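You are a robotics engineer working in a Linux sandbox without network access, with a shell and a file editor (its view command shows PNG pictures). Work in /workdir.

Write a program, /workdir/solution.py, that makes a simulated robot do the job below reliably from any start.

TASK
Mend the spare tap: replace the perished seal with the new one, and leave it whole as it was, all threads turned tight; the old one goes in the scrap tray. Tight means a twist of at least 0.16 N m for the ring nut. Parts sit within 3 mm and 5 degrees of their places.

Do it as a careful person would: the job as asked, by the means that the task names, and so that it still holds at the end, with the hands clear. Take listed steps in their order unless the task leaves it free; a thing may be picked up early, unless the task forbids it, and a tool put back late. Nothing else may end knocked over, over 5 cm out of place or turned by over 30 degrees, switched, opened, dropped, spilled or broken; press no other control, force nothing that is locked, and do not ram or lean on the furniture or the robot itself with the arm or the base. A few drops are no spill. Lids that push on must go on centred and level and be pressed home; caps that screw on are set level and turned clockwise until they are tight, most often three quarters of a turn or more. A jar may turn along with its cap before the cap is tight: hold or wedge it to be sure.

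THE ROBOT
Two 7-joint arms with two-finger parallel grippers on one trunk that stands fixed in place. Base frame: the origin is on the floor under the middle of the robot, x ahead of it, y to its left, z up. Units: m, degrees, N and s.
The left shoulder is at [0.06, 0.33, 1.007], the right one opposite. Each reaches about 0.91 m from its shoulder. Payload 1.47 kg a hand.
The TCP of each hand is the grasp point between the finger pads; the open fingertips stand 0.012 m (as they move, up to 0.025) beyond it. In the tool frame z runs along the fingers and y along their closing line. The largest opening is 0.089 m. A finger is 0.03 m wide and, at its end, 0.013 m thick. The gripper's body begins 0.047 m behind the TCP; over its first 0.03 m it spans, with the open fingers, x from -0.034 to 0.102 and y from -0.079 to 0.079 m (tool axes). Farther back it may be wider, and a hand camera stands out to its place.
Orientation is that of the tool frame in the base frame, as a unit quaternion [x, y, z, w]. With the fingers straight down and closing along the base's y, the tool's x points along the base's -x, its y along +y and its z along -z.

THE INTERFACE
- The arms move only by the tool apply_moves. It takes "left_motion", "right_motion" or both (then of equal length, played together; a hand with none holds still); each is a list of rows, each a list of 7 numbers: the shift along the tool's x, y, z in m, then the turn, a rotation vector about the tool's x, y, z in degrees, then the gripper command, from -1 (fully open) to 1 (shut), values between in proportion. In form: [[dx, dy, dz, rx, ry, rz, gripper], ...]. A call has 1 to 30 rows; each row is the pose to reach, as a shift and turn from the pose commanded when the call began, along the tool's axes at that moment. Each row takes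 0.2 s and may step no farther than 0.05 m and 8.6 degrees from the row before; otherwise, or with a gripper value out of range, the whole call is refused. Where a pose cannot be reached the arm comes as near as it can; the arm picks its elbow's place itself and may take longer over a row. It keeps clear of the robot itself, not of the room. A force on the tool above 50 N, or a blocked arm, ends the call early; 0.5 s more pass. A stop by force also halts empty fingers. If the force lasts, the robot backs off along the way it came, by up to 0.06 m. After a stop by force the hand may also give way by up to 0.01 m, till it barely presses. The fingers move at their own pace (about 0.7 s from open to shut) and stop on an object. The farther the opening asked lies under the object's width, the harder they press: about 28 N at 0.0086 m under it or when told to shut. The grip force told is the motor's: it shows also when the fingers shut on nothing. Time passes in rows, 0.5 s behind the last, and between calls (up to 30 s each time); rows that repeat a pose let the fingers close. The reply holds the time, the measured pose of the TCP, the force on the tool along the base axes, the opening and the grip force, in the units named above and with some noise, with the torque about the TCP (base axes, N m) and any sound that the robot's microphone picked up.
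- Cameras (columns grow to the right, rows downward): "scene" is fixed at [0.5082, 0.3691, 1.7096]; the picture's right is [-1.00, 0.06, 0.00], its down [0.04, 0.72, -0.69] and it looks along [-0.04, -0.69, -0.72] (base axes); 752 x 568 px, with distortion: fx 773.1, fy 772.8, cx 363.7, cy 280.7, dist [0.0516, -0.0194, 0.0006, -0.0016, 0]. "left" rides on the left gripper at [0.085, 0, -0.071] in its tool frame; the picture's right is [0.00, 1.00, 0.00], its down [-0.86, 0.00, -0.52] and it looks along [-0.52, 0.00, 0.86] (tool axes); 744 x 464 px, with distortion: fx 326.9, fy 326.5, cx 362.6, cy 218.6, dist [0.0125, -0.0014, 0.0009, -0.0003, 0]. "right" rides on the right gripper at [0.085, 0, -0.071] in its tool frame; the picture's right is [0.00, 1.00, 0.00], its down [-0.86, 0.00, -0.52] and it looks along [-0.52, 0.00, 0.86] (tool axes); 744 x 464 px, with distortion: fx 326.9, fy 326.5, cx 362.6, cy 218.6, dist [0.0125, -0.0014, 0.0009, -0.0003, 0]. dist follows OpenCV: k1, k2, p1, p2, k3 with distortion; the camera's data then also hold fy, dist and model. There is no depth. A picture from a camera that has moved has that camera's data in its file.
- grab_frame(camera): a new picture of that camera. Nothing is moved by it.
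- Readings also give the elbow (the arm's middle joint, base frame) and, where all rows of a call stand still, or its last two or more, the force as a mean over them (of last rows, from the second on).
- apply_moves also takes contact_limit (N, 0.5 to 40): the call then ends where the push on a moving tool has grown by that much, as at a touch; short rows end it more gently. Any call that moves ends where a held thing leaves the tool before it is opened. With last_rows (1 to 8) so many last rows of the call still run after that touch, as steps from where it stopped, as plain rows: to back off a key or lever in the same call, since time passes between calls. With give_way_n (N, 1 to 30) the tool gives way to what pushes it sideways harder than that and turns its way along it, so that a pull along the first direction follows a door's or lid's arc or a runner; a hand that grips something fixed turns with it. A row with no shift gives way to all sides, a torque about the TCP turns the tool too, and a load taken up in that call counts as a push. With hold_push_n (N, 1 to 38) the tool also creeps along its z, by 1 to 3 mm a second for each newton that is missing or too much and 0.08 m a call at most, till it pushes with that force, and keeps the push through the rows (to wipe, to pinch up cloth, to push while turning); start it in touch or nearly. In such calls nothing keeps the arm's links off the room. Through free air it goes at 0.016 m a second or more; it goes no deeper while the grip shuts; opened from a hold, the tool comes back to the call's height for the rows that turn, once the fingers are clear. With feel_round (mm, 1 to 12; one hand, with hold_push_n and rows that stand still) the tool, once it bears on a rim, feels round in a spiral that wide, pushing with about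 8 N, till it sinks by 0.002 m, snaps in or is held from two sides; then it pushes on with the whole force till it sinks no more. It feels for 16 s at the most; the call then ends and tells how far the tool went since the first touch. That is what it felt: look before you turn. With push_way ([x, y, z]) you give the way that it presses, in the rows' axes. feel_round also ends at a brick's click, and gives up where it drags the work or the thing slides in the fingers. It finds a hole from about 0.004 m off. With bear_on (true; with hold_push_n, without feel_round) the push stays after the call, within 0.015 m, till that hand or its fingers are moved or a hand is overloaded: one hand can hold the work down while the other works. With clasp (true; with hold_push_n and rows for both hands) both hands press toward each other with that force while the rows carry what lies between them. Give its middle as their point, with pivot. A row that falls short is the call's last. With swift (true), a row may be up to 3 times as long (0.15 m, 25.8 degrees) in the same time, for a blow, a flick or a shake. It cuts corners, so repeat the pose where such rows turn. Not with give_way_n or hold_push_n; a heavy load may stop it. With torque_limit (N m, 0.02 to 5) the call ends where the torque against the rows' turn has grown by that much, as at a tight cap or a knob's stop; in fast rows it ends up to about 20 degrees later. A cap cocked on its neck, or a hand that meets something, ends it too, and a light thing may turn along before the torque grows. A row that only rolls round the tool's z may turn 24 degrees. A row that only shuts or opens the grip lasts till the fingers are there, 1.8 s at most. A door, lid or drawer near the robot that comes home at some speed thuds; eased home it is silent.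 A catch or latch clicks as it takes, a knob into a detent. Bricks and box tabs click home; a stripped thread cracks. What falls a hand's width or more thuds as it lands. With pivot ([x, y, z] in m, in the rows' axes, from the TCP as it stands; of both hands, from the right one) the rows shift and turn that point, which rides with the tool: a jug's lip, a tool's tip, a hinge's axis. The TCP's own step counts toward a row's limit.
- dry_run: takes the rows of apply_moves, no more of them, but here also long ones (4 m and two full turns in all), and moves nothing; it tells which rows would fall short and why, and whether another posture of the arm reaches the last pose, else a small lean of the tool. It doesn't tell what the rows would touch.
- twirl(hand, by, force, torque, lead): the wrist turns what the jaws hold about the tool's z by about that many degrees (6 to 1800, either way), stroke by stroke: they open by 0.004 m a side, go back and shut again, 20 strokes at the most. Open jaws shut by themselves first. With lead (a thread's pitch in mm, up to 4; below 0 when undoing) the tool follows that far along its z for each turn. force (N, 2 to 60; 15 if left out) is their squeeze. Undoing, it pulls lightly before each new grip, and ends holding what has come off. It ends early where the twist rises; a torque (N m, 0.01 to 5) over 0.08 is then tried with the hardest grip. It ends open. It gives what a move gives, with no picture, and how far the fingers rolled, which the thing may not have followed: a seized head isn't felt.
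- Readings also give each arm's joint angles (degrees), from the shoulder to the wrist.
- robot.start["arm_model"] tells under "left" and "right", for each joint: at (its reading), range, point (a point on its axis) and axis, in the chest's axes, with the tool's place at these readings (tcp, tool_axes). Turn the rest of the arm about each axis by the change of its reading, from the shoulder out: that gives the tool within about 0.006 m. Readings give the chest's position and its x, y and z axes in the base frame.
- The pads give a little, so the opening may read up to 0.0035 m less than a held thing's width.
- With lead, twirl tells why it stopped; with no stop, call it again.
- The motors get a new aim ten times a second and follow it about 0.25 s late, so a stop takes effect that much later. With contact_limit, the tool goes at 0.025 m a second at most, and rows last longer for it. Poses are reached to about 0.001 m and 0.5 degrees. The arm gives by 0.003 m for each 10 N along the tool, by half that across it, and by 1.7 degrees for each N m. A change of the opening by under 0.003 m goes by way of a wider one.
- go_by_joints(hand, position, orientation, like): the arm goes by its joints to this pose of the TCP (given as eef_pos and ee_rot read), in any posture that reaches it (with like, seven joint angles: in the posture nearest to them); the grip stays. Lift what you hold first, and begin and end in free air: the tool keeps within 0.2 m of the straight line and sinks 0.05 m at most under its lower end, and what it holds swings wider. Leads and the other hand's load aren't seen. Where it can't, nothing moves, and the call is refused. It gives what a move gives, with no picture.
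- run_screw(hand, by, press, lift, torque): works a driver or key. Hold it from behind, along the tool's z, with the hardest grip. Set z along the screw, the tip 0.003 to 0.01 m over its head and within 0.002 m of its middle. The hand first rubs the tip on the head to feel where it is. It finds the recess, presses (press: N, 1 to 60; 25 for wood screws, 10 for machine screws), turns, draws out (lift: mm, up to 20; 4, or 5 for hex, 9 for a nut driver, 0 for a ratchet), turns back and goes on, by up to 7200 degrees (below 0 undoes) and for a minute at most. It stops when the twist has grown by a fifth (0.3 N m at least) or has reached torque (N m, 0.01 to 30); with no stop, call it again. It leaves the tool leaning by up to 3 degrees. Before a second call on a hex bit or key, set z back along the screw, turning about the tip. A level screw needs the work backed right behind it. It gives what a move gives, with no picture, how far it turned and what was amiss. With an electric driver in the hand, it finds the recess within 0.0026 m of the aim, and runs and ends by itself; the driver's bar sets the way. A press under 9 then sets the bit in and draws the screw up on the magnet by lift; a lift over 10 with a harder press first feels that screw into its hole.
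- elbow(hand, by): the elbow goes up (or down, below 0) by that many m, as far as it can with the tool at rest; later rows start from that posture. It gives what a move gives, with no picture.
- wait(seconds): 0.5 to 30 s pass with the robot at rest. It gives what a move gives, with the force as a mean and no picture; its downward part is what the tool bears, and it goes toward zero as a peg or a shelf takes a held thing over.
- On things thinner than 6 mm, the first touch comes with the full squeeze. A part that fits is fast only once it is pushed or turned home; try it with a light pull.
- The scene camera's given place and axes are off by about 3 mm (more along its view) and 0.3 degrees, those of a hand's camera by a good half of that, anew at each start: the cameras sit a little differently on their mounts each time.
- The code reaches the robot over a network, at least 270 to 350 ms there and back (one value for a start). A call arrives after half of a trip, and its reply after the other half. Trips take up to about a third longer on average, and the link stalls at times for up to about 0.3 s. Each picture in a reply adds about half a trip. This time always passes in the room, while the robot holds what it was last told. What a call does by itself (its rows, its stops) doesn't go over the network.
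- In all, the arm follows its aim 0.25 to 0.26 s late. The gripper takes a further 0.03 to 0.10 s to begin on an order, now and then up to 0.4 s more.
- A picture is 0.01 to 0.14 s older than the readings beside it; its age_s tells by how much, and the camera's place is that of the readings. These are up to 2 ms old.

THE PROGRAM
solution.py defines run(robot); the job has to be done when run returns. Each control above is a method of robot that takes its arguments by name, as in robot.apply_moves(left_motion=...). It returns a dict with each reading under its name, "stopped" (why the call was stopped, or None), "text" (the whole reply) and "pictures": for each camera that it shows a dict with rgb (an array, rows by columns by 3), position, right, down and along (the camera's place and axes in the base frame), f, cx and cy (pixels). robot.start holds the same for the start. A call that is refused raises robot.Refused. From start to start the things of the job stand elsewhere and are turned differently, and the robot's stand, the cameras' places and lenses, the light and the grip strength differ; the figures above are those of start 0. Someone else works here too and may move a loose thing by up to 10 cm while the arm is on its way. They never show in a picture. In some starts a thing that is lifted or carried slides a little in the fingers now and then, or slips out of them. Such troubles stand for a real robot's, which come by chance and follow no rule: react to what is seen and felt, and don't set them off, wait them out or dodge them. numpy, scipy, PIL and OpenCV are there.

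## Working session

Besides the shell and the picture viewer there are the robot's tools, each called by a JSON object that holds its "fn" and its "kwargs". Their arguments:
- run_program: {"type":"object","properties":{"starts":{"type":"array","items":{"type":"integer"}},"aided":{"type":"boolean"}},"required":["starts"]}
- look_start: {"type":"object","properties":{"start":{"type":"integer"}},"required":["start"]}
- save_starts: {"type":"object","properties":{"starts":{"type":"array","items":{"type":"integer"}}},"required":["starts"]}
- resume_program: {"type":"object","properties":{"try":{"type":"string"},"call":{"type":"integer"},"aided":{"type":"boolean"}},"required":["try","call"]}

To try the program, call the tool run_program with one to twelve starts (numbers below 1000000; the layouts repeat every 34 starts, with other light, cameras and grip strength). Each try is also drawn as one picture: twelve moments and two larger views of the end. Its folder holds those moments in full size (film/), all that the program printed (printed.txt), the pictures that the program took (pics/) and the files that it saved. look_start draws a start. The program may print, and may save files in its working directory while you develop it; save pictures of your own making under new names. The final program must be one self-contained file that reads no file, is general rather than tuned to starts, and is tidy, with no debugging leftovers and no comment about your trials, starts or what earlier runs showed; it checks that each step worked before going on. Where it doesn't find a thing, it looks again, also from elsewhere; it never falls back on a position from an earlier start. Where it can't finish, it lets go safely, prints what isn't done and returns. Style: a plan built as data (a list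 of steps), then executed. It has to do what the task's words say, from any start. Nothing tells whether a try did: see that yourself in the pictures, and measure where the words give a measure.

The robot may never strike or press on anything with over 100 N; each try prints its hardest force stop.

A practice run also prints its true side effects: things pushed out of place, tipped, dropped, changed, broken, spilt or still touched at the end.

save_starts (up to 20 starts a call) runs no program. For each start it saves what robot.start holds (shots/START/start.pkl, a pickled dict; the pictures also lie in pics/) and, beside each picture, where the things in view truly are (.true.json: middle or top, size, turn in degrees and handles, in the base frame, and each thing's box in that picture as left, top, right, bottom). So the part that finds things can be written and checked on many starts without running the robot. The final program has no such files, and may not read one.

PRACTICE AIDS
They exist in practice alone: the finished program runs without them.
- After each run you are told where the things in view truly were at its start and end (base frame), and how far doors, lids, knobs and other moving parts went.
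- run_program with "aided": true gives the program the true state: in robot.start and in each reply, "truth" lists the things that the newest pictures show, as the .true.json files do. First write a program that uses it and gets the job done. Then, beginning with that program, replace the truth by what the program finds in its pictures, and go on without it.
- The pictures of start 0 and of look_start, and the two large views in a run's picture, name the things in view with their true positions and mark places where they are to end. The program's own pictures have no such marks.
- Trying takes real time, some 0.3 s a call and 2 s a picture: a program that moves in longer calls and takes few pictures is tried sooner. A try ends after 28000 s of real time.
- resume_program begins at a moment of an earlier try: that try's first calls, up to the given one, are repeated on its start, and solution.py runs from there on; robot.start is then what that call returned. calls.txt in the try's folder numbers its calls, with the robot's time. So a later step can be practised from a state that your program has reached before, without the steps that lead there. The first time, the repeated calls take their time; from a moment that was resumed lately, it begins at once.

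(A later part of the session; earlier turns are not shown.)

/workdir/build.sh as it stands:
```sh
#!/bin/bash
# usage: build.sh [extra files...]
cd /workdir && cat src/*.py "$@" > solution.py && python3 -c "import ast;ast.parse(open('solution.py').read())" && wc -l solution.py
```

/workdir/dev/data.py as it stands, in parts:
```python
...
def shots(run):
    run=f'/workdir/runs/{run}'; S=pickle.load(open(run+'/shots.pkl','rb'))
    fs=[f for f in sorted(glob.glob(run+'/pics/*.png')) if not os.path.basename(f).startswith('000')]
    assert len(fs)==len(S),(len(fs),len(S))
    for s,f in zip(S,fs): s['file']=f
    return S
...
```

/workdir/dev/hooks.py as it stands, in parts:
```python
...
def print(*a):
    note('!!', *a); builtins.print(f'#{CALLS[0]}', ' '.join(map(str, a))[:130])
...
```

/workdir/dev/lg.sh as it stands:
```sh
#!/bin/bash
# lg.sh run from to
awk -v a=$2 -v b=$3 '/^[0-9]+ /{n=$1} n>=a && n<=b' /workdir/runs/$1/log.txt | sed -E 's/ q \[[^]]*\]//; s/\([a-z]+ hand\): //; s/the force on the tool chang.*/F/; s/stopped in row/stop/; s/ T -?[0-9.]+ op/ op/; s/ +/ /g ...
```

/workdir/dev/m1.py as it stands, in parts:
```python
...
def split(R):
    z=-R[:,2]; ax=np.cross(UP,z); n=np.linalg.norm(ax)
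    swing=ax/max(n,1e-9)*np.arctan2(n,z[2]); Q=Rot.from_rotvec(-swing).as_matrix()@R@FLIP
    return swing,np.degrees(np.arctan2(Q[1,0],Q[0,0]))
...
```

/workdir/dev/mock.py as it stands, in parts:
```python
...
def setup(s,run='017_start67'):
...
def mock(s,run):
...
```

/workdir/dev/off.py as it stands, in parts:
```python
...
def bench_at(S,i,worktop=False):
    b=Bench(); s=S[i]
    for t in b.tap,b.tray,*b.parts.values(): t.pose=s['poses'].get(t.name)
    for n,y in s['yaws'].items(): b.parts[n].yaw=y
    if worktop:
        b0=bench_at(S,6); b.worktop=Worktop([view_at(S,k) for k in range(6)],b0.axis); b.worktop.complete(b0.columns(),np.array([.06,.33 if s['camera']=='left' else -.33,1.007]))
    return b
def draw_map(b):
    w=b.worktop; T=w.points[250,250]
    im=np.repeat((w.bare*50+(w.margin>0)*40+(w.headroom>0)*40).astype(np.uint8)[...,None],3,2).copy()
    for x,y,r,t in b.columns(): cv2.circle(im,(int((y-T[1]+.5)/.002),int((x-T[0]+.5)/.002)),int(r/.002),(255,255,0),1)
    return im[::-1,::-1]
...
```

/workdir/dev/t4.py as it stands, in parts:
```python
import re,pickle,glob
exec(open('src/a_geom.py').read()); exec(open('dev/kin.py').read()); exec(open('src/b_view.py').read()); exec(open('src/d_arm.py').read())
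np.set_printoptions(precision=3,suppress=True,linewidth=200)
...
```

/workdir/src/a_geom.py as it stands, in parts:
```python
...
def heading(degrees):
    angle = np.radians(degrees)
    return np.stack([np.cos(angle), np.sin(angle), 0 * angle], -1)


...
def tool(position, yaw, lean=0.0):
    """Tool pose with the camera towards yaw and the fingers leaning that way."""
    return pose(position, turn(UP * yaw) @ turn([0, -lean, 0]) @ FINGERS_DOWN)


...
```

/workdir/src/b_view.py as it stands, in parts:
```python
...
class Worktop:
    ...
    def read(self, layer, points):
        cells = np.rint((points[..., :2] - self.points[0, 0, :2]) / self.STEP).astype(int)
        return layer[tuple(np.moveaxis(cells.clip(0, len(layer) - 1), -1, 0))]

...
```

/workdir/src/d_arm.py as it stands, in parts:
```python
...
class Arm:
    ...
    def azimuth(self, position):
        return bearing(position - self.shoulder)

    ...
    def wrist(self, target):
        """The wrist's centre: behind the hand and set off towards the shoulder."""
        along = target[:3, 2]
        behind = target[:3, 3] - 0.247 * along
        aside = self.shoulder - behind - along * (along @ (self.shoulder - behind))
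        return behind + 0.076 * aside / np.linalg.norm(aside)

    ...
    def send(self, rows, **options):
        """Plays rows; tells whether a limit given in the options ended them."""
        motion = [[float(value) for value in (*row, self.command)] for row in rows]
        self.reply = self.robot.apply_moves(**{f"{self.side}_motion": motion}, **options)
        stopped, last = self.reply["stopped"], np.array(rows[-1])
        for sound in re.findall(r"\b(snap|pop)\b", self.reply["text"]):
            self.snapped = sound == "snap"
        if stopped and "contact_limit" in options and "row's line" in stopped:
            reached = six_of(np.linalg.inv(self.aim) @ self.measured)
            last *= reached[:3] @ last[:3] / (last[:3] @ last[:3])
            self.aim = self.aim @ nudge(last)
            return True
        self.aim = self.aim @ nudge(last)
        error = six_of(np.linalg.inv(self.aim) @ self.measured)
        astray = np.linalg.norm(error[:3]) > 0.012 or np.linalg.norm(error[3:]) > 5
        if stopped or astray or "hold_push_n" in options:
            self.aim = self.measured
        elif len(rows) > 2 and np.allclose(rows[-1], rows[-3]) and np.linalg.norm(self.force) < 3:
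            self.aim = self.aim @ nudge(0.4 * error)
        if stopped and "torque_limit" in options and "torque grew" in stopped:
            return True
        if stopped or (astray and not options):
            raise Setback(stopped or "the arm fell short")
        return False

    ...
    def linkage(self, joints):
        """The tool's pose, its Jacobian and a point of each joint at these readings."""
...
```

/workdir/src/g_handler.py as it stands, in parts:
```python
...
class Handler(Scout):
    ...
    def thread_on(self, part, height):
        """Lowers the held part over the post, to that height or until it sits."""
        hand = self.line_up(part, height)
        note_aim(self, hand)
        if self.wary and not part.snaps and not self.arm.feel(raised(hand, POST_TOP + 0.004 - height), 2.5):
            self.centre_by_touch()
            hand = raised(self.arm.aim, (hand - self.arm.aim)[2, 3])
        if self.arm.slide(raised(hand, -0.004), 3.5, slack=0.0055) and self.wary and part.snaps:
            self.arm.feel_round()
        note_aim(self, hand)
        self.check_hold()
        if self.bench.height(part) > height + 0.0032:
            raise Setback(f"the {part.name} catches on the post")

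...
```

```bash
cd /workdir; for r in 019_start139 019_start142 019_start160; do echo $r; grep -E "^   (post|hold|aim|touches)|INDUCED|STEP put" runs/$r/log.txt | sed -E 's/ +/ /g; s/\[ /[/g; s/ \]/]/g' | awk '/STEP put the old/{f=1} f' | tr '\n' ';' | sed 's/STEP/\n/g' | cut -c1-330; echo; done; grep -n "sank" runs/019_start139/calls.txt | head -3
```

```text
019_start139

 put the old seal in the scrap tray 0; post [-0. -0.6] [0.57 0.93 0.94] err [-0.5 -0.6]; hold old seal [-0. 0.4 0.2] [-0. -0. -0.] False; hold new seal [-0.3 0.4 -0.4] [0. -0. 0.] False; hold new seal [-0.3 0.3 -0.3] [-0. 0. -0.] False; post [0.4 0.2] [0.51 0.96 0.99] err [-0.1 -0.4]; aim [1. -1.6 67.9]; aim [0.3 0.5 -3.6];
 put the spout back 0; hold spout [0.2 0.8 0.3] [-0. -0. 0.4] False; hold spout [0.2 0.9 0.4] [-0. 0. 0.4] False; post [-0.3 0.3] [0.53 0.92 0.64] err [-0.4 -0.1]; aim [-0.1 -1.9 107.4]; aim [-0.2 0.2 0.2];
 put the slip ring back 0; hold slip ring [-0.1 0.4 0.7] [-0. 0. 0.] False; hold slip ring [-0.1 0.4 0.8] [-0. -0. -0.] False; post [0.4 0.4] [0.53 0.93 0.77] err [0. 0.4]; aim [0.7 -0.6 65.3]; aim [0.2 -0.1 0.4];
 put the ring nut back 0; hold ring nut [-0.5 0.4 -0.2] [-0. 0. -0.] False; hold ring nut [-0.3 0.4 -0.3] [0. 0. -0.] False; post [0. -0.5] [0.53 0.93 0.74] err [0. -0.1]; aim [0.6 -0.1 48.2]; aim [0. -0.4 1.7]; post [-0.2 -0.3] [0.53 0.9 0.69] err [-0.1 -0.4];
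 put the shroud back 0; hold shroud [-0.6 0.5 -0.1] [-0. 0. 0.] False; hold shroud [-0.5 0.5 -0.2] [-0. -0. 0.] False; post [-0. 0.1] [0.52 0.95 0.72] err [-0.2 -0.3]; aim [0.1 0.4 55.1]; aim [-0.2 -0.4 0.2];
 put the handle back 0; hold handle [0.4 0.5 -0.7] [0. -0. -0.3] False; hold handle [0.3 0.2 -0.6] [0. -0. 0.1] False; post [0.1 0.5] [0.43 0.89 0.48] err [-0.1 0.2];INDUCED aim; aim [-0.9 -0.5 22.9]; aim [-0.4 0.8 13.3];
 put the handle back 1; hold handle [0.3 0.2 -0.6] [-0. -0. 0.] False; hold handle [0.3 0.4 -0.6] [-0. -0. -0.3] False; post [-0.8 -0.] [0.41 0.87 0.46] err [-0.9 0.1];INDUCED aim; aim [-0.2 0.3 22.5];
 put the handle back 2; hold handle [0. 0.2 -0.7] [-0. -0. 0.1] False; hold handle [0.1 0.2 -0.9] [0. -0. 0.1] False; post [-0.4 -0.1] [0.43 0.85 0.45] err [-1.3 0.1]; aim [-0.5 -0. 23.1];
 put the handle back 3; hold handle [0. 0.3 -0.8] [0. 0. 0.] True; hold handle [-0.5 0.5 -0.4] [0. -0. -0.3] False; hold handle [-0.6 0.2 -0.5] [0. 0. 0.3] False; post [0.6 0.2] [0.42 0.82 0.44] err [-0.8 0.2]; aim [0.5 -0.3 22.]; aim [1.2 -0.2 0.4];

019_start142

 put the old seal in the scrap tray 0; post [0.5 -0.5] [0.57 0.9 0.92] err [0.1 -0.4]; hold old seal [0.3 0.4 -0.5] [0. -0. 0.] False; hold new seal [-0.2 0.4 0.7] [0. 0. 0.] False; hold new seal [-0.3 0.2 0.3] [-0. -0. -0.] False; post [-0.1 -0.1] [0.49 0.85 0.98] err [0.1 -0.5]; aim [-0.4 -0.1 69.1]; aim [0.2 -0. -3.6];
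 put the spout back 0; hold spout [0.1 0.5 -0.3] [0. -0. -0.] False; hold spout [0.1 0.5 -0.4] [0. -0. 0.4] False; post [-0.4 0.5] [0.53 0.94 0.66] err [-0.3 -0.]; aim [-0.5 0.3 106.]; aim [0.4 0.4 -0.1];
 put the slip ring back 0;
 put the slip ring back 1; hold slip ring [0. 0.3 0.3] [0. 0. -0.] False; hold slip ring [-0.1 0.3 0.7] [0. 0. -0.] False; post [0.7 -0.2] [0.47 0.95 0.77] err [0.3 -0.2]; aim [0.3 -1. 66.1]; touches [3.2107 -3.6478]; touches [4.0194 -3.2632]; aim [0.4 0.3 0.6];
 put the ring nut back 0; hold ring nut [-0.5 0.3 -0.2] [0. 0. -0.] False; hold ring nut [-0.5 0.3 -0.2] [0. -0. -0.] False; post [-1. -0.1] [0.51 0.89 0.84] err [-0.7 -0.3]; aim [0.5 0. 47.7]; aim [-0.4 -0.3 -0.3]; post [0.4 -0.3] [0.55 0.85 0.76] err [-0.3 -0.6];
 put the shroud back 0; hold shroud [-0.2 0.4 -0.2] [0. 0. -0.] False; hold shroud [-0.4 0.5 0.] [-0. 0. -0.] False; post [0.5 0.1] [0.51 0.93 0.78] err [0.2 -0.5];INDUCED aim; aim [0.1 0.1 56.3]; aim [-1.6 1.6 0.4];
 put the handle back 0; hold handle [0.6 0.4 -0.4] [-0. 0. -0.6] False; hold handle [0.4 0. -0.7] [0. 0. 0.1] False; post [-1. 0.6] [0.42 0.85 0.44] err [-0.8 0.1]; aim [-0.6 0.6 23.5]; aim [0.9 -0.2 0.4];

019_start160

 put the old seal in the scrap tray 0; post [-0.1 -0.5] [0.6 0.9 0.92] err [-0.3 -0.3]; hold old seal [0. 0.4 0.4] [-0. 0. 0.] False; hold new seal [-0.8 0.4 0.2] [0. -0. 0.] False; hold new seal [-1.1 0.3 -0.2] [-0. 0. -0.] False; post [-0.2 -0.1] [0.5 0.81 0.98] err [-0.5 -0.3]; aim [-0.9 -0.6 70.2]; aim [0. 0.6 -0.3];
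 put the spout back 0; hold spout [-0. 0.2 0.3] [-0. -0. -0.3] False; hold spout [-0. 0.1 0.6] [0. -0. 0.] False; post [0.2 0.4] [0.53 0.91 0.61] err [-0.3 0.1]; aim [0.4 -0.3 105.7]; aim [-0.7 0.5 0.6];
 put the slip ring back 0; hold slip ring [-0.4 0.3 1.1] [-0. -0. 0.] False; hold slip ring [-0.4 0.3 1.] [0. 0. 0.] False; post [0.5 -0.5] [0.52 0.82 0.87] err [0.2 -0.4]; aim [-0.8 0. 64.6]; aim [-0.4 0. 1.];
 put the ring nut back 0; hold ring nut [-0.4 0.4 -0.2] [-0. 0. -0.] False; hold ring nut [-1.1 0.3 0.6] [-0. 0. -0.] False; post [-0.6 -0.1] [0.54 0.84 0.85] err [-0.4 -0.5]; aim [-0.3 -1.7 49.3]; aim [-0.5 0.4 -0.7]; post [-0. 0.6] [0.53 0.85 0.8] err [-0.4 0.1];
 put the shroud back 0; hold shroud [-0.6 0.4 0.6] [0. -0. 0.] False; hold shroud [-0.8 0.4 0.9] [-0. 0. 0.] False; post [0.2 -0.4] [0.52 0.77 0.86] err [-0.2 -0.3]; aim [-0.4 0.9 55.2]; aim [-0.2 0.4 0.6];
 put the handle back 0; hold handle [0.4 0.4 -1.] [-0. 0. -0.7] False; hold handle [0.9 0.4 -0.7] [-0. -0. -4.] False; post [0.3 1.1] [0.48 0.99 0.29] err [0.1 0.8]; aim [-0.1 2.4 24.]; aim [-0.1 0.3 13.8];
 put the handle back 1; hold handle [0.9 0.4 -0.7] [0. -0. -4.] False; hold handle [0.9 0.5 -0.7] [0. -0. -4.] False; post [-0. -0.4] [0.48 0.98 0.31] err [0.1 0.4]; aim [0.2 -1.9 24.]; aim [-0.5 -0.4 0.2];
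```

```bash
cd /workdir; dev/lg.sh 019_start142 178 196 150; python3 - <<'E'
p='src/d_arm.py'; s=open(p).read()
s=s.replace('''        if stopped and "torque_limit" in options and "torque grew" in stopped:
''','''        if stopped and ("feel_round" in options or "torque_limit" in options and "torque grew" in stopped):
''')
open(p,'w').write(s)
p='src/g_handler.py'; s=open(p).read()
s=s.replace("3.5, slack=0.0055) and self.wary and part.snaps:","3.5, slack=0.0055) and part.snaps:")
open(p,'w').write(s)
E
```

```text
178 pic 32
 sight spout [0.5399 -0.1596 0.968] t0 y92.8 [0.5 0.91 0.81 0.86] err [-2.2 -0.2 1.] T2
STEP put the slip ring back 0
179 [464] 14 [0.4507 -0.2362 1.034] y-15 l0 F [-0.1 -0.6 0.] op 0.0657
180 pic 33
 sight slip ring [0.45 -0.2356 0.9004] t0 y-59.8 [0.67 0.61 1. 0.91] err [-0. 0.4 0.4] T0
181 [466] 4 [0.4499 -0.236 1.0331] y-15 l0 F [-0. -0. 0.] op 0.0657
182 [468] 3 [0.4498 -0.235 0.9692] y-15 l0 F [0.6 0.3 0.4] op 0.0657
183 [472] 14 c [0.4505 -0.2344 0.9245] y-15 l0 F [0.2 0.2 0.] op 0.0657
184 [473] 1 [0.4506 -0.2345 0.9246] y-15 l0 F [-0.2 -0.5 0.5] op 0.0001
!! Setback (put the slip ring back): the fingers missed the slip ring
STEP put the slip ring back 1
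185 [475] 1 [0.4508 -0.2341 0.9245] y-15 l0 F [0.1 0.2 0.2] op 0.062
186 [478] 8 [0.449 -0.234 1.0325] y-15 l0 F [-0.2 -0.2 0.2] op 0.062
187 [480] 0 hpol [0.4499 -0.2346 1.0328] y-15 l0 F [-0.1 -0.2 0.4] op 0.062
188 [484] 17 [0.4505 -0.2363 1.0327] y90 l0 F [-0.2 0.2 -0.] op 0.0658
189 pic 34
 sight slip ring [0.4597 -0.2224 0.9005] t0 y-59.8 [0.07 0.09 1. 0.06] err [40.7 -38.4 0.5] T0
190 [490] 21 [0.4481 -0.2467 1.0328] y-75 l0 F [0.1 -0.4 0.4] op 0.0658
191 [493] 6 [0.448 -0.2484 1.0854] y-90 l0 F [-0.1 -0.1 0.4] op 0.0658
192 pic 35
193 [496] 0 hpol [0.4482 -0.2479 1.0856] y-90 l0 F [-0.2 0.3 0.7] op 0.0658
194 [501] 20 [0.4412 -0.2424 1.0846] y69 l0 F [-0.5 -0.1 -0.7] op 0.0658
195 [506] 17 [0.4373 -0.2351 1.0847] y-180 l0 F [0.1 -0.1 -0.1] op 0.0658
196 pic 36
 sight slip ring [0.4194 -0.1839 0.8995] t0 y0.0 [0.73 0.71 1. 1.01] err [0.4 0.1 -0.5] T0
```

```bash
cd /workdir; cat > dev/faultlist.py <<'E'
AIM = {}
ALL = ['handle', 'shroud', 'ring nut', 'slip ring', 'spout']
DROP = {141: {(n, 1): 0.55 for n in ALL + ['old seal', 'new seal']},
        143: {**{(n, 2): 0.6 for n in ALL}, ('new seal', 1): 0.8, ('old seal', 1): 0.8}}
E
./build.sh dev/hooks.py dev/faults.py
```

```text
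1788 solution.py
```

{"fn": "run_program", "kwargs": {"starts": [141,143], "aided": true}}

```text
start 141: the program ran to its end; ended at 372 s after 102 calls; force stops 0; side effects: none; picture: runs/020_start141/film.png
truly, at the start (base frame, m): new seal middle [0.473, -0.29, 0.904], turned -177.0 degrees; swivel spout middle [0.54, 0.004, 1.0], turned -90.0 degrees; slip ring middle [0.54, -0.059, 1.014], turned -90.0 degrees; tap shroud middle [0.54, -0.06, 1.036], turned -90.0 degrees; tap handle middle [0.506, -0.06, 1.07], turned -90.0 degrees; perished seal middle [0.54, -0.06, 0.964], turned -90.0 degrees; scrap top [0.446, -0.149, 0.904], turned -151.0 degrees; scrap tray middle [0.446, -0.149, 0.911], turned -151.0 degrees
truly, at the end (base frame, m): new seal middle [0.473, -0.291, 0.904], turned -176.0 degrees; swivel spout middle [0.54, 0.004, 1.0], turned -90.0 degrees; slip ring middle [0.54, -0.059, 1.014], turned -90.0 degrees; ring nut middle [0.54, -0.06, 1.026], turned -90.0 degrees; tap shroud middle [0.527, -0.061, 1.05], turned -66.0 degrees; tap handle middle [0.627, -0.097, 0.915], turned -148.0 degrees; perished seal middle [0.54, -0.06, 0.964], turned -90.0 degrees; scrap top [0.446, -0.149, 0.904], turned -151.0 degrees; scrap tray middle [0.446, -0.149, 0.911], turned -151.0 degrees
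truly, parts that move: kettle switch turns from 0 (shut) to 14 (open) degrees: 0 at the start, 0 to 0 on the way, 0 at the end; kettle lid turns from 0 (shut) to 82 (open) degrees: -0 at the start, -0 to -0 on the way, -0 at the end; kitchen scale tare button slides from 0 (shut) to 2 (open) mm: -0 at the start, -0 to -0 on the way, -0 at the end; right pan cupboard door turns from 0 (shut) to 108 (open) degrees: 0 at the start, 0 to 0 on the way, 0 at the end
#25 Setback (take the handle off): the held thing left the tool (induced)
#48 Setback (take the handle off): stopped in row 24 (right hand): the held thing left the tool; the commanded pose is now the measure
#72 Setback (take the handle off): stopped in row 2 (right hand): the arm was blocked; the commanded pose is now the measured one
#85 Setback (take the handle off): the arm fell short
#87 Setback (take the handle off): the arm fell short
#93 Setback (take the handle off): the arm fell short
#95 Setback (take the handle off): the arm fell short
#102 Not done: take the handle off; take the shroud off; undo the ring nut; take the slip ring off; take the spout off; put the old sea

start 143: the program ran to its end; ended at 2071 s after 612 calls; force stops 0; side effects: none; picture: runs/020_start143/film.png
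truly, at the start (base frame, m): new seal middle [0.448, -0.327, 0.904], turned 164.0 degrees; swivel spout middle [0.59, -0.046, 1.0], turned -90.0 degrees; slip ring middle [0.59, -0.109, 1.014], turned -90.0 degrees; tap shroud middle [0.59, -0.11, 1.036], turned -90.0 degrees; tap handle middle [0.556, -0.11, 1.07], turned -90.0 degrees; perished seal middle [0.59, -0.11, 0.964], turned -90.0 degrees; scrap top [0.591, -0.3, 0.904], turned -49.0 degrees; scrap tray middle [0.591, -0.3, 0.911], turned -49.0 degrees
truly, at the end (base frame, m): new seal middle [0.135, -0.143, 0.05], turned -110.0 degrees; swivel spout middle [0.597, -0.004, 0.928], turned -1.0 degrees; slip ring middle [0.433, -0.168, 0.904], turned -146.0 degrees; ring nut middle [0.635, -0.441, 0.907], turned -104.0 degrees; tap shroud middle [0.68, -0.246, 0.915], turned -90.0 degrees; tap handle middle [0.492, -0.222, 0.917], turned -36.0 degrees; perished seal middle [0.59, -0.301, 0.908], turned 123.0 degrees; scrap tray middle [0.591, -0.3, 0.911], turned -49.0 degrees
truly, parts that move: kettle switch turns from 0 (shut) to 14 (open) degrees: 0 at the start, 0 to 0 on the way, 0 at the end; kitchen scale tare button slides from 0 (shut) to 2 (open) mm: -0 at the start, -0 to -0 on the way, -0 at the end; left pan cupboard door turns from 0 (shut) to 108 (open) degrees: 0 at the start, 0 to 0 on the way, 0 at the end; right pan cupboard door turns from 0 (shut) to 108 (open) degrees: 0 at the start, 0 to 0 on the way, 0 at the end; middle cupboard drawer slides from 0 (shut) to 473 (open) mm: 0 at the start, 0 to 0 on the way, 0 at the end
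#141 Setback (put the old seal in the scrap tray): the held thing left the tool (induced)
#178 Setback (fit the new seal): the held thing left the tool (induced)
#250 Setback (fit the new seal): the new seal is nowhere to be seen
#323 Setback (fit the new seal): the new seal is nowhere to be seen
#393 Setback (fit the new seal): the new seal is nowhere to be seen
#465 Setback (fit the new seal): the new seal is nowhere to be seen
#538 Setback (fit the new seal): the new seal is nowhere to be seen
#609 Setback (fit the new seal): the new seal is nowhere to be seen
#612 Not done: fit the new seal; put the spout back; put the slip ring back; put the ring nut back; turn the ring nut tight; see that t
```

```bash
cd /workdir; dev/lg.sh 020_start141 22 102 165
```

```text
22 pic 7
 sight handle [0.5401 -0.0602 1.0754] t0 y179.9 [0.4 0.66 1. 0.67] err [0.1 0.8 -0.1] T0
 hold handle [-1. 0.5 0.5] [0. 0. 0.2] False
23 [85] 14 [0.5763 -0.1942 1.0756] y100 l0 F [-0. -0.2 -0.7] op 0.038
INDUCED drop
24 [87] 1 [0.5764 -0.1942 1.0757] y100 l0 F [-0. 0. -0.1] op 0.0497 heard: thud
25 [88] 1 [0.5763 -0.1942 1.0756] y100 l0 F [-0.1 -0.2 -0.1] op 0.0
!! Setback (take the handle off): the held thing left the tool (induced)
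STEP take the handle off 1
26 [90] 1 [0.5763 -0.1942 1.0756] y100 l0 F [0. -0.1 0.1] op 0.052
27 [91] 4 [0.5765 -0.1945 1.114] y100 l0 F [-0.3 -0.4 0.1] op 0.052
28 [93] 4 [0.5766 -0.1945 1.1139] y100 l0 F [-0.4 -0.2 0.1] op 0.0557
29 pic 8
 sight handle None
30 [98] 18 [0.481 -0.227 1.0509] y30 l40 F [-0. -0.3 -0.4] op 0.0557
31 pic 9
32 [104] 21 [0.5805 -0.1843 1.1124] y-60 l0 F [-0.2 0. 0.2] op 0.0557
33 pic 10
 sight handle [0.4755 -0.2338 0.9275] t175 y-139.4 [0.64 0.96 1. 1.02] err [0.8 -0.7 1.7] T175
34 [137] 19 [0.4677 -0.2396 1.0066] y-139 l32 F [-0.3 -0.1 0.2] op 0.0557
35 pic 11
 sight handle [0.4804 -0.2266 0.9265] t175 y-138.6 [0.38 0.4 0.59 0.51] err [6. 6.1 0.8] T175
36 [143] 18 [0.4633 -0.2613 1.0865] y-60 l0 F [-0.3 -0.2 0.3] op 0.0557
37 pic 12
38 [148] 15 [0.4459 -0.2562 1.0865] y-150 l0 F [0. 0. 0.3] op 0.0557
39 pic 13
 sight handle [0.4744 -0.2337 0.9253] t175 y-139.3 [0.57 0.93 1. 0.95] err [-0.3 -0.7 -0.5] T175
40 [181] 10 [0.4676 -0.2399 1.0058] y-139 l31 F [0.4 0.2 0.1] op 0.0557
41 [183] 2 [0.4674 -0.2398 0.9723] y-139 l31 F [0.1 0.7 -0.3] op 0.0557
42 [186] 14 c [0.4672 -0.2395 0.9281] y-139 l31 F [0.2 0.4 0.3] op 0.0557
43 [188] 1 [0.4677 -0.2398 0.9287] y-139 l31 F [-0.6 0.4 2.3] op 0.038
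44 [191] 8 [0.4674 -0.2397 1.0066] y-139 l31 F [-0. -0.1 -0.6] op 0.038
45 pic 14
 sight handle [0.4753 -0.2311 1.0025] t176 y-138.7 [0.52 1. 0.99 0.92] err [-0.1 2.6 -1.3] T175
 hold handle [-1.8 1.4 1.9] [0. -0. -0.7] True
46 [194] 0 hpol [0.4669 -0.24 1.0069] y-139 l32 F [-0.2 0.8 0.1] op 0.038
47 [196] 0 hpol [0.4673 -0.2401 1.007] y-139 l32 F [0.1 -0.4 -1.] op 0.038
48 [201] 24 [0.6149 -0.2716 1.0084] y-38 l61 F [0.1 -0.5 -0.4] op 0.0 stop 24 the held thing left the tool; the comm
!! Setback (take the handle off): stop 24 the held thing left the tool; the commanded pose is now the measured one
STEP take the handle off 2
49 [203] 1 [0.6148 -0.2718 1.0085] y-38 l61 F [0.1 0.1 0.2] op 0.0522
50 [205] 8 [0.6146 -0.2719 1.1242] y-38 l61 F [-0.4 -0.2 0.5] op 0.0522
51 [211] 22 [0.6306 -0.2914 1.1233] y-124 l11 F [-0.1 -0.2 0.] op 0.0227
52 pic 15
 sight handle None
53 [214] 0 hpol [0.6307 -0.2917 1.1237] y-124 l11 F [-1.6 -0.5 -0.1] op 0.0227
54 [218] 18 [0.5757 -0.1886 1.0523] y-60 l40 F [-0.2 -0.2 -0.1] op 0.0227
55 pic 16
56 [223] 16 [0.5792 -0.2843 1.1217] y-0 l20 F [0. 0.5 0.2] op 0.0227
57 pic 17
 sight handle [0.6459 -0.2601 0.926] t175 y-43.3 [0.59 0.95 1. 0.97] err [-1.5 -0.2 0.3] T175
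58 [252] 15 [0.6506 -0.2639 1.0056] y-43 l19 F [-0.1 -0. -0.4] op 0.056
59 pic 18
 sight handle [0.6397 -0.2548 0.9278] t175 y-42.5 [0.45 0.73 0.77 0.74] err [-7.3 5.4 2.1] T175
60 [255] 4 [0.6443 -0.2591 1.0058] y-42 l19 F [0. 0.2 -0.1] op 0.056
61 [256] 1 [0.6448 -0.2589 0.9761] y-43 l20 F [-0.5 -0.2 -0.5] op 0.056
62 [260] 14 c [0.6438 -0.2591 0.9308] y-43 l20 F [0. -0.2 -0.2] op 0.056
63 [261] 1 [0.6439 -0.2591 0.9311] y-42 l19 F [-0. -0. -0.] op 0.0376
64 [264] 8 [0.6444 -0.2583 1.0073] y-42 l19 F [0. 0.2 -0.8] op 0.0376
65 pic 19
 sight handle [0.6406 -0.2559 1.0039] t175 y-42.0 [0.57 0.91 0.87 0.93] err [-6.2 5.6 2.1] T175
 hold handle [1.6 0.8 -0.4] [-0. -0. -0.5] True
66 [270] 0 hpol [0.6443 -0.2582 1.0068] y-43 l20 F [-1.1 0.3 -0.9] op 0.0376
67 [276] 26 [0.6746 -0.0985 1.0031] y90 l61 F [-0.1 0. -0.8] op 0.0376
68 [278] 3 [0.6753 -0.0975 0.9434] y90 l61 F [-0.5 -0.1 -0.9] op 0.0376
69 [280] 9 c [0.6756 -0.0978 0.9251] y90 l61 F [0.1 1. 1.2] op 0.0376 stop 7 F
70 [281] 1 [0.6756 -0.0978 0.925] y90 l61 F [0.1 0.1 0.1] op 0.0518
71 [283] 5 [0.6745 -0.1256 0.9427] y91 l61 F [-0.1 -0. 0.] op 0.0518 the right forearm leant on something, up to 14 N
72 [284] 7 [0.6736 -0.1253 0.9503] y91 l61 F [0.7 0.8 0.2] op 0.0518 the right forearm leant on something, up to 20 N stop 2 the arm was blocked; the commanded pose
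!! Setback (take the handle off): stop 2 the arm was blocked; the commanded pose is now the measured one
STEP take the handle off 3
73 [285] 1 [0.6734 -0.1252 0.9503] y91 l61 F [0.1 -0.2 -0.3] op 0.0518 the right forearm leant on something, up to 6 N
74 [287] 7 [0.6735 -0.125 1.0392] y91 l61 F [0. -0. 0.2] op 0.0518 the right forearm leant on something, up to 12 N
75 [290] 0 hpol [0.6736 -0.1252 1.0392] y91 l61 F [0.6 0.3 -0.3] op 0.0518
76 [296] 24 [0.6699 -0.0626 1.0451] y3 l22 F [-0.3 -0.1 -0.] op 0.0229
77 pic 20
 sight handle [0.6726 -0.088 0.9202] t95 y99.0 [0.2 0.38 0.59 0.33] err [44.6 28.3 37.7] T90
78 [300] 8 [0.5659 -0.0766 1.1045] y-0 l40 F [-0.3 0.1 -0.1] op 0.0229
79 pic 21
80 [305] 16 [0.6209 -0.1706 1.052] y60 l40 F [0.3 -0.1 0.] op 0.0229
81 pic 22
 sight handle [0.6652 -0.0937 0.9187] t95 y-147.6 [0.47 0.93 1. 0.85] err [0.9 -0.8 -1.1] T90
82 [338] 13 [0.6112 -0.0966 1.0867] y25 l8 F [-0.1 0.2 -0.1] op 0.0229
83 pic 23
 sight handle [0.6626 -0.0952 0.9184] t95 y-147.1 [0.51 0.99 1. 0.9] err [-1.6 -2.7 -1.4] T90
84 [341] 4 [0.6091 -0.0987 1.0866] y25 l8 F [-0. -0. -0.4] op 0.0229
85 [343] 4 [0.6121 -0.0971 1.0034] y25 l7 F [5.8 1.4 40.4] op 0.0229
!! Setback (take the handle off): the arm fell short
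STEP take the handle off 4
86 [344] 1 [0.6132 -0.098 1.0002] y25 l6 F [7.8 1.8 36.5] op 0.0191
87 [346] 7 [0.6066 -0.0939 1.0564] y25 l8 F [-0.1 -0.1 0.] op 0.0191 heard: pop
!! Setback (take the handle off): the arm fell short
STEP take the handle off 5
88 [347] 1 [0.6067 -0.0939 1.0564] y25 l8 F [0.4 0.1 0.1] op 0.0191
89 [349] 5 [0.6061 -0.0937 1.1029] y25 l8 F [-0.3 0. 0.] op 0.0191
90 [351] 4 [0.6088 -0.0985 1.0872] y25 l7 F [-0. 0.2 -0.1] op 0.023
91 pic 24
 sight handle [0.6613 -0.0962 0.918] t95 y-146.9 [0.51 0.98 1. 0.9] err [-2.9 -3.9 -1.7] T90
92 [353] 4 [0.6077 -0.0996 1.087] y25 l7 F [-0.1 0. 0.1] op 0.023
93 [355] 4 [0.6126 -0.099 1.0027] y25 l7 F [4.7 1.3 39.6] op 0.023 heard: snap
!! Setback (take the handle off): the arm fell short
STEP take the handle off 6
94 [356] 1 [0.6131 -0.1003 1.] y25 l6 F [7.2 1.3 35.9] op 0.019
95 [359] 7 [0.6072 -0.0953 1.056] y25 l8 F [-0.5 0.3 0.] op 0.019 heard: pop
!! Setback (take the handle off): the arm fell short
STEP let go safely 0
96 [360] 1 [0.6072 -0.0954 1.056] y25 l8 F [0. -0.2 0.1] op 0.019
97 [361] 4 [0.607 -0.0957 1.0876] y25 l8 F [0.2 -0.3 0.1] op 0.019
98 [363] 0 hpol [0.6068 -0.0953 1.0878] y25 l7 F [0.1 0.1 -0.3] op 0.019
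99 [365] 0 hpol [0.6071 -0.0959 1.0879] y25 l8 F [-0.3 0.2 -0.6] op 0.019
100 [366] 0 hpol [0.607 -0.0956 1.0878] y25 l8 F [-0.5 0.6 1.1] op 0.019
101 [367] 0 hpol [0.6071 -0.0957 1.0877] y25 l7 F [-0.5 -0.4 1.] op 0.019
102 [371] 16 [0.3467 -0.1693 1.2195] y29 l0 F [-0.7 0.2 0.6] op 0.019
!! Not done: take the handle off; take the shroud off; undo the ring nut; take the slip ring off; take the spout off; put the old seal in the scrap tray; fit the new
```

View /workdir/runs/020_start141/film.png

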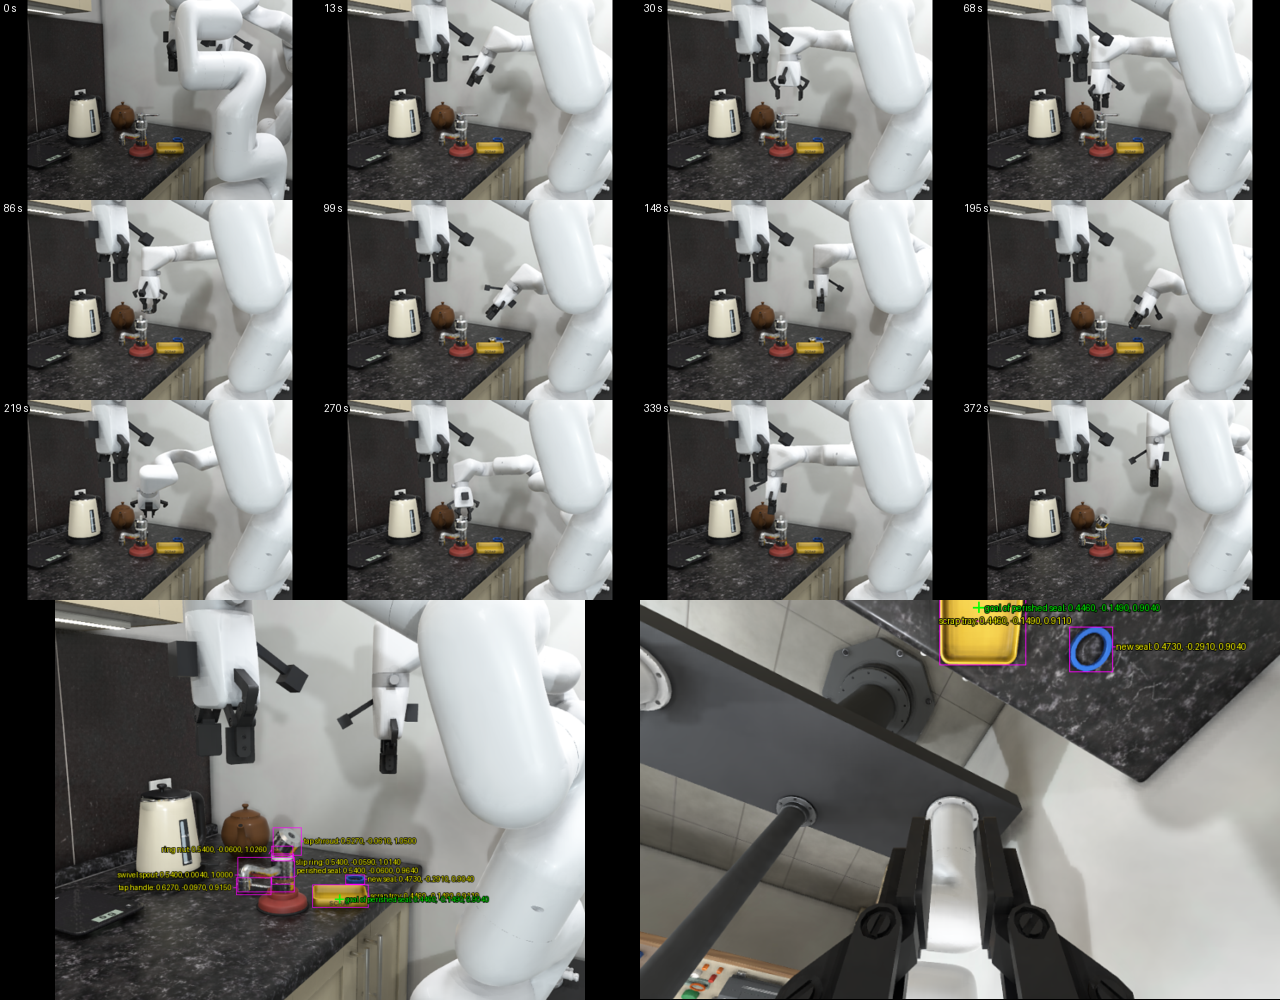

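```bash
cd /workdir; dev/lg.sh 020_start143 138 156 150; dev/lg.sh 020_start143 174 182 150; echo; for r in runs/0*; do n=$(wc -l < $r/calls.txt); m=$(cat $r/log.txt $r/printed.txt 2>/dev/null | grep -E "left the tool|slipped out" | grep -v induced | grep -c .); echo -n "$(basename $r):$n:$m  "; done
```

```text
138 pic 22
 sight old seal [0.5894 -0.1109 1.0751] t0 y0.1 [0.55 0.57 1. 0.78] err [-0.6 -0.9 0.1] T0
 hold old seal [0.4 0.2 -0.2] [-0. 0. -0.] False
139 [372] 16 [0.5897 -0.2563 1.0337] y30 l40 F [-0.1 0.1 -0.2] op 0.0478
INDUCED drop
140 [373] 1 [0.5897 -0.2562 1.0337] y30 l40 F [-0.2 -0.2 -0.2] op 0.0605
141 [375] 1 [0.5897 -0.2562 1.0337] y30 l40 F [0. -0.2 0.] op 0.0
!! Setback (put the old seal in the scrap tray): the held thing left the tool (induced)
STEP put the old seal in the scrap tray 1
142 [376] 1 [0.5897 -0.2562 1.0337] y30 l40 F [-0. -0.5 -0.] op 0.0624
143 [378] 4 [0.5901 -0.2553 1.0572] y30 l40 F [-0.3 0. 0.1] op 0.0624
144 [383] 20 [0.5955 -0.2525 1.0625] y-45 l15 F [-0. 0.1 0.1] op 0.0665
145 pic 23
 sight old seal None
146 [386] 0 hpol [0.5954 -0.2523 1.0626] y-45 l15 F [0.3 -0.6 -0.8] op 0.0665
147 [390] 16 [0.4825 -0.2561 1.0497] y-0 l40 F [-0. 0.1 0.] op 0.0665
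148 pic 24
149 [393] 6 [0.5396 -0.2571 1.0785] y-0 l20 F [0. 0.2 0.1] op 0.0665
150 pic 25
 sight old seal [0.5953 -0.3048 0.9051] t3 y-0.0 [0.6 0.73 1. 0.9] err [-0.7 0.4 1.1] T180
151 [409] 24 [0.5969 -0.3029 1.0024] y-135 l3 F [-0.3 0. -0.] op 0.0665
152 pic 26
 sight old seal [0.5954 -0.3054 0.9057] t3 y-0.0 [0.56 0.78 1. 0.87] err [-0.6 -0.2 1.7] T180
153 [411] 4 [0.5959 -0.3042 1.0023] y-135 l3 F [-0.4 -0.2 -0.1] op 0.0665
154 [412] 1 [0.5956 -0.3039 0.9746] y-135 l3 F [0.5 -0.2 0.5] op 0.0665
155 [416] 14 c [0.5955 -0.3043 0.9297] y-135 l3 F [0.1 -0.3 0.1] op 0.0665
156 [418] 1 [0.5955 -0.3043 0.93] y-135 l3 F [0. -0.1 -0.2] op 0.0476
174 [454] 8 [0.4479 -0.3266 1.0015] y30 l0 F [-0.1 -0.2 -0.] op 0.0479
175 pic 31
 sight new seal [0.4485 -0.3266 0.9768] t0 y-0.0 [0.51 0.99 1. 0.91] err [0.5 -0.6 -0.2] T0
 hold new seal [-0.3 0.3 -0.2] [-0. 0. 0.] False
176 [461] 24 [0.5356 -0.1232 1.1] y30 l0 F [0.2 0.1 0.1] op 0.0479
INDUCED drop
177 [462] 1 [0.5356 -0.1232 1.1001] y30 l0 F [-0.2 0.1 0.2] op 0.0601 heard: thud
178 [464] 1 [0.5356 -0.1232 1.1001] y30 l0 F [-0. 0. 0.1] op 0.0002
!! Setback (fit the new seal): the held thing left the tool (induced)
STEP fit the new seal 1
179 [465] 1 [0.5356 -0.1232 1.1001] y30 l0 F [0.1 -0.3 0.] op 0.0626
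180 [467] 3 [0.536 -0.1232 1.1162] y30 l0 F [-0.4 0.2 0.] op 0.0626
181 [472] 19 [0.5362 -0.1232 1.1154] y150 l0 F [-0. -0.4 -0.1] op 0.0665
182 pic 32
 sight new seal None

002_start1::0  004_start34:20:0  005_start34:39:0  006_start34:57:0  007_start34:78:0  008_start34:95:0  009_start34:97:0  010_start34:145:0  011_start34:342:0  012_start41:26:0  012_start46:26:0  012_start58:3:0  012_start59:26:0  013_start35:22:0  014_start35:114:0  014_start44:48:0  014_start58:40:2  015_start35:3:0  015_start44:3:0  015_start67:3:0  016_start35:314:0  016_start44:311:0  016_start67:171:0  017_start100:147:0  017_start58:402:0  017_start67:164:0  018_start101:406:0  018_start108:396:0  018_start134:346:0  019_start139:359:0  019_start142:340:0  019_start160:330:0  020_start141:102:3  020_start143:612:0  bash: runs/002_start1/calls.txt: No such file or directory
```

```bash
cd /workdir; export OMP_NUM_THREADS=1 OPENBLAS_NUM_THREADS=1; ls runs/020_start141 runs/020_start141/film; sed -n '70,75p' runs/020_start141/calls.txt | cut -c1-260; grep -E "^(67|68|69|70|71|72|73|74) " runs/020_start141/log.txt | grep -oE "^[0-9]+|q \[[^]]*\]" | tr '\n' ' '; grep -h "leant" runs/*/log.txt runs/*/printed.txt | cut -c1-200 | head -20
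```

```text
runs/020_start141:
calls.txt
film
film.png
log.txt
pics
printed.txt
shots.pkl
solution.py

runs/020_start141/film:
00_0s.png
01_13s.png
02_30s.png
03_68s.png
04_86s.png
05_99s.png
06_148s.png
07_195s.png
08_219s.png
09_270s.png
10_339s.png
11_372s.png
70 281.0 s apply_moves
71 282.9 s apply_moves
72 284.1 s apply_moves
73 285.1 s apply_moves
74 287.4 s apply_moves
75 290.3 s go_by_joints
67 q [  34   24 -108] 68 q [  39   24 -113] 69 q [  41   24 -115] 70 q [  41   24 -115] 71 q [  39   24 -114] 72 q [  38   24 -114] 73 q [  38   24 -114] 74 q [  33   24 -105] 112 [262] 18  [ 0.5833 -0.4066  1.0049] y1 l1 F [0.13, -0.24, -0.2] T 0.0 op 0.0471 q [ -9  99 -12] the right forearm leant on something, up to 39 N hardest press of base, trunk or arm so far: 38 N
113 [263] 1  [ 0.5822 -0.4062  1.0049] y1 l1 F [-0.45, -0.03, 0.15] T -0.01 op 0.0622 q [ -9  99 -11] the right forearm leant on something, up to 38 N hardest press of base, trunk or arm so far: 38 N
114 [264] 3  [ 0.5818 -0.4045  1.0068] y1 l1 F [-0.95, -1.38, 0.05] T 0.01 op 0.0622 q [ -9  98 -11] the right forearm leant on something, up to 50 N hardest press of base, trunk or arm so far: 44 N s
38 [91] 18  [ 0.6279 -0.3512  1.0037] y5 l0 F [1.0, 0.4, 0.1] T 0.0 op 0.0555 q [28 87 -2] the right forearm leant on something, up to 30 N stopped in row 14 (right hand): the arm was blocked (forearm
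39 [92] 1  [ 0.6277 -0.3512  1.0035] y5 l0 F [0.23, 0.3, 0.11] T -0.02 op 0.0704 q [28 87 -2] the right forearm leant on something, up to 12 N
40 [94] 4  [ 0.628  -0.3514  1.0359] y5 l0 F [-0.18, 0.1, 0.4] T 0.01 op 0.0704 q [28 82 -2] the right forearm leant on something, up to 13 N
43 [100] 17  [ 0.6364 -0.3463  1.0032] y6 l1 F [-0.9, 0.1, 0.0] T 0.0 op 0.0743 q [26 86 -1] the right forearm leant on something, up to 74 N hardest press of base, trunk or arm so far: 73 N stopped i
46 [105] 14  [ 0.6441 -0.3528  1.0054] y19 l2 F [0.5, -1.7, -0.3] T -0.03 op 0.074 q [ 20  85 -16] the right forearm leant on something, up to 55 N hardest press of base, trunk or arm so far: 73 N sto
2 [10] 0 hpol [ 0.2919 -0.1735  1.2732] y143 l6 F [-0.7, 0.3, 0.4] T 0.03 op 0.0887 q [ -28    1 -109] e -0.38 the right forearm leant on something, up to 65 N hardest press of base, trunk or arm so f
2 [9] 0 hpol [ 0.3222 -0.1692  1.3007] y115 l10 F [0.5, -0.3, 0.2] T -0.01 op 0.0887 q [-25 -10 -78] e -0.39 the right forearm leant on something, up to 18 N stopped (right hand): the arm was blocked 
3 [10] 1  [ 0.3221 -0.1695  1.3011] y115 l10 F [0.23, 0.17, -0.08] T -0.02 op 0.07 q [-25 -10 -78] e -0.39 the right forearm leant on something, up to 14 N
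2 [9] 0 hpol [ 0.2902 -0.1908  1.2944] y133 l7 F [-0.4, 0.0, 0.1] T -0.01 op 0.0889 q [ -28   -3 -100] e -0.39 the right forearm leant on something, up to 31 N stopped (right hand): the arm was blocke
3 [10] 1  [ 0.2908 -0.19    1.2941] y134 l7 F [0.18, 0.27, 0.08] T 0.02 op 0.0701 q [ -28   -3 -100] e -0.39 the right forearm leant on something, up to 22 N
129 [319] 8  [ 0.6825 -0.4037  1.0341] y30 l7 F [0.08, 0.18, -2.56] T 0.02 op 0.0207 q [ 28 -20 -44] e -0.33 the right forearm leant on something, up to 12 N
131 [321] 5  [ 0.6822 -0.4068  0.951 ] y30 l7 F [0.4, 0.3, -1.7] T 0.01 op 0.0207 q [ 29 -19 -46] e -0.33 the right forearm leant on something, up to 17 N
134 [326] 5  [ 0.6828 -0.4041  0.9996] y30 l7 F [-0.08, 0.24, 0.37] T 0.03 op 0.0359 q [ 28 -18 -45] e -0.33 the right forearm leant on something, up to 10 N
136 [332] 18  [ 0.5325 -0.0662  1.0976] y30 l55 F [-0.01, 0.19, 0.2] T 0.02 op 0.0658 q [-16  10 -17] e -0.33 the right forearm leant on something, up to 7 N
132 [376] 8  [ 0.6903 -0.4076  1.0213] y1 l7 F [ 0.   0.  -2.4] T 0.01 op 0.0207 q [ 27  -8 -11] the right forearm leant on something, up to 35 N hardest press of base, trunk or arm so far: 35 N
133 [377] 3 c [ 0.6903 -0.4076  1.0213] y1 l7 F [ 0.3  0.2 -2.3] T -0.01 op 0.0207 q [ 27  -8 -11] the right forearm leant on something, up to 35 N hardest press of base, trunk or arm so far: 35 N
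135 [383] 4  [ 0.693  -0.4077  1.0207] y1 l7 F [ 0.2 -0.2 -2.2] T 0.0 op 0.0207 q [ 28  -8 -11] the right forearm leant on something, up to 59 N hardest press of base, trunk or arm so far: 58 N stoppe
```

```bash
cd /workdir; export OMP_NUM_THREADS=1 OPENBLAS_NUM_THREADS=1; cat > /tmp/tf.py <<'E'
import sys
exec(open('/workdir/dev/mock.py').read().split("if __name__")[0])
j,a,b,th=setup(5)
def solve(T,q2,q3,q7):
    best=None
    for q5 in (-90,-45,45,90):
        def f(x):
            q=np.array([x[0],q2,q3,x[1],x[2],x[3],q7]); H=a.linkage(q)[0]
            return np.r_[(H-T)[:3,3]*10,(H-T)[:3,:3].ravel()]
        r=least_squares(f,[0,90,q5,80])
        if best is None or r.cost<best.cost: best=r
    x=best.x; return np.array([x[0],q2,q3,x[1],x[2],x[3],q7]),best.cost
for T,q in [(tool([.6745,-.1256,.9427],91,61),(39,24,-114)),(tool([.6756,-.0978,.925],90,61),(41,24,-115)),(tool([.6735,-.125,1.0392],91,61),(33,24,-105))]:
    q,c=solve(T,*q); print(q.round(),c); print(a.linkage(q)[2][2:].round(3)); print('wrist',a.wrist(T), a.wrist(T)+heading(a.azimuth(T[:3,3])-90)*.11)
print(th.keys())
S=shots('020_start141'); b=bench_at(S,6,True); cv2.imwrite('/tmp/map.png',draw_map(b))
E
python3 /tmp/tf.py
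```

```text
[ -16.   39.   24.   86.   52.   67. -114.] 2.374207300955229e-05
[[ 0.237 -0.382  1.235]
 [ 0.279 -0.372  1.204]
 [ 0.608 -0.327  1.09 ]
 [ 0.608 -0.327  1.09 ]
 [ 0.676 -0.256  1.016]]
wrist [ 0.6025 -0.3452  1.0584] [ 0.6371 -0.4495  1.0584]
[ -14.   41.   24.   86.   53.   63. -115.] 0.00014115279544000447
[[ 0.247 -0.375  1.228]
 [ 0.287 -0.363  1.197]
 [ 0.609 -0.3    1.071]
 [ 0.609 -0.3    1.071]
 [ 0.677 -0.229  0.996]]
wrist [ 0.5998 -0.3163  1.0404] [ 0.6385 -0.4192  1.0404]
[ -17.   33.   24.   81.   51.   74. -105.] 1.27185187279541e-06
[[ 0.213 -0.376  1.253]
 [ 0.258 -0.367  1.227]
 [ 0.603 -0.333  1.176]
 [ 0.603 -0.333  1.176]
 [ 0.676 -0.256  1.112]]
wrist [ 0.6029 -0.3495  1.146 ] [ 0.6377 -0.4538  1.146 ]
dict_keys(['new seal', 'swivel spout', 'slip ring', 'tap shroud', 'tap handle', 'perished seal', 'scrap', 'scrap tray'])
```

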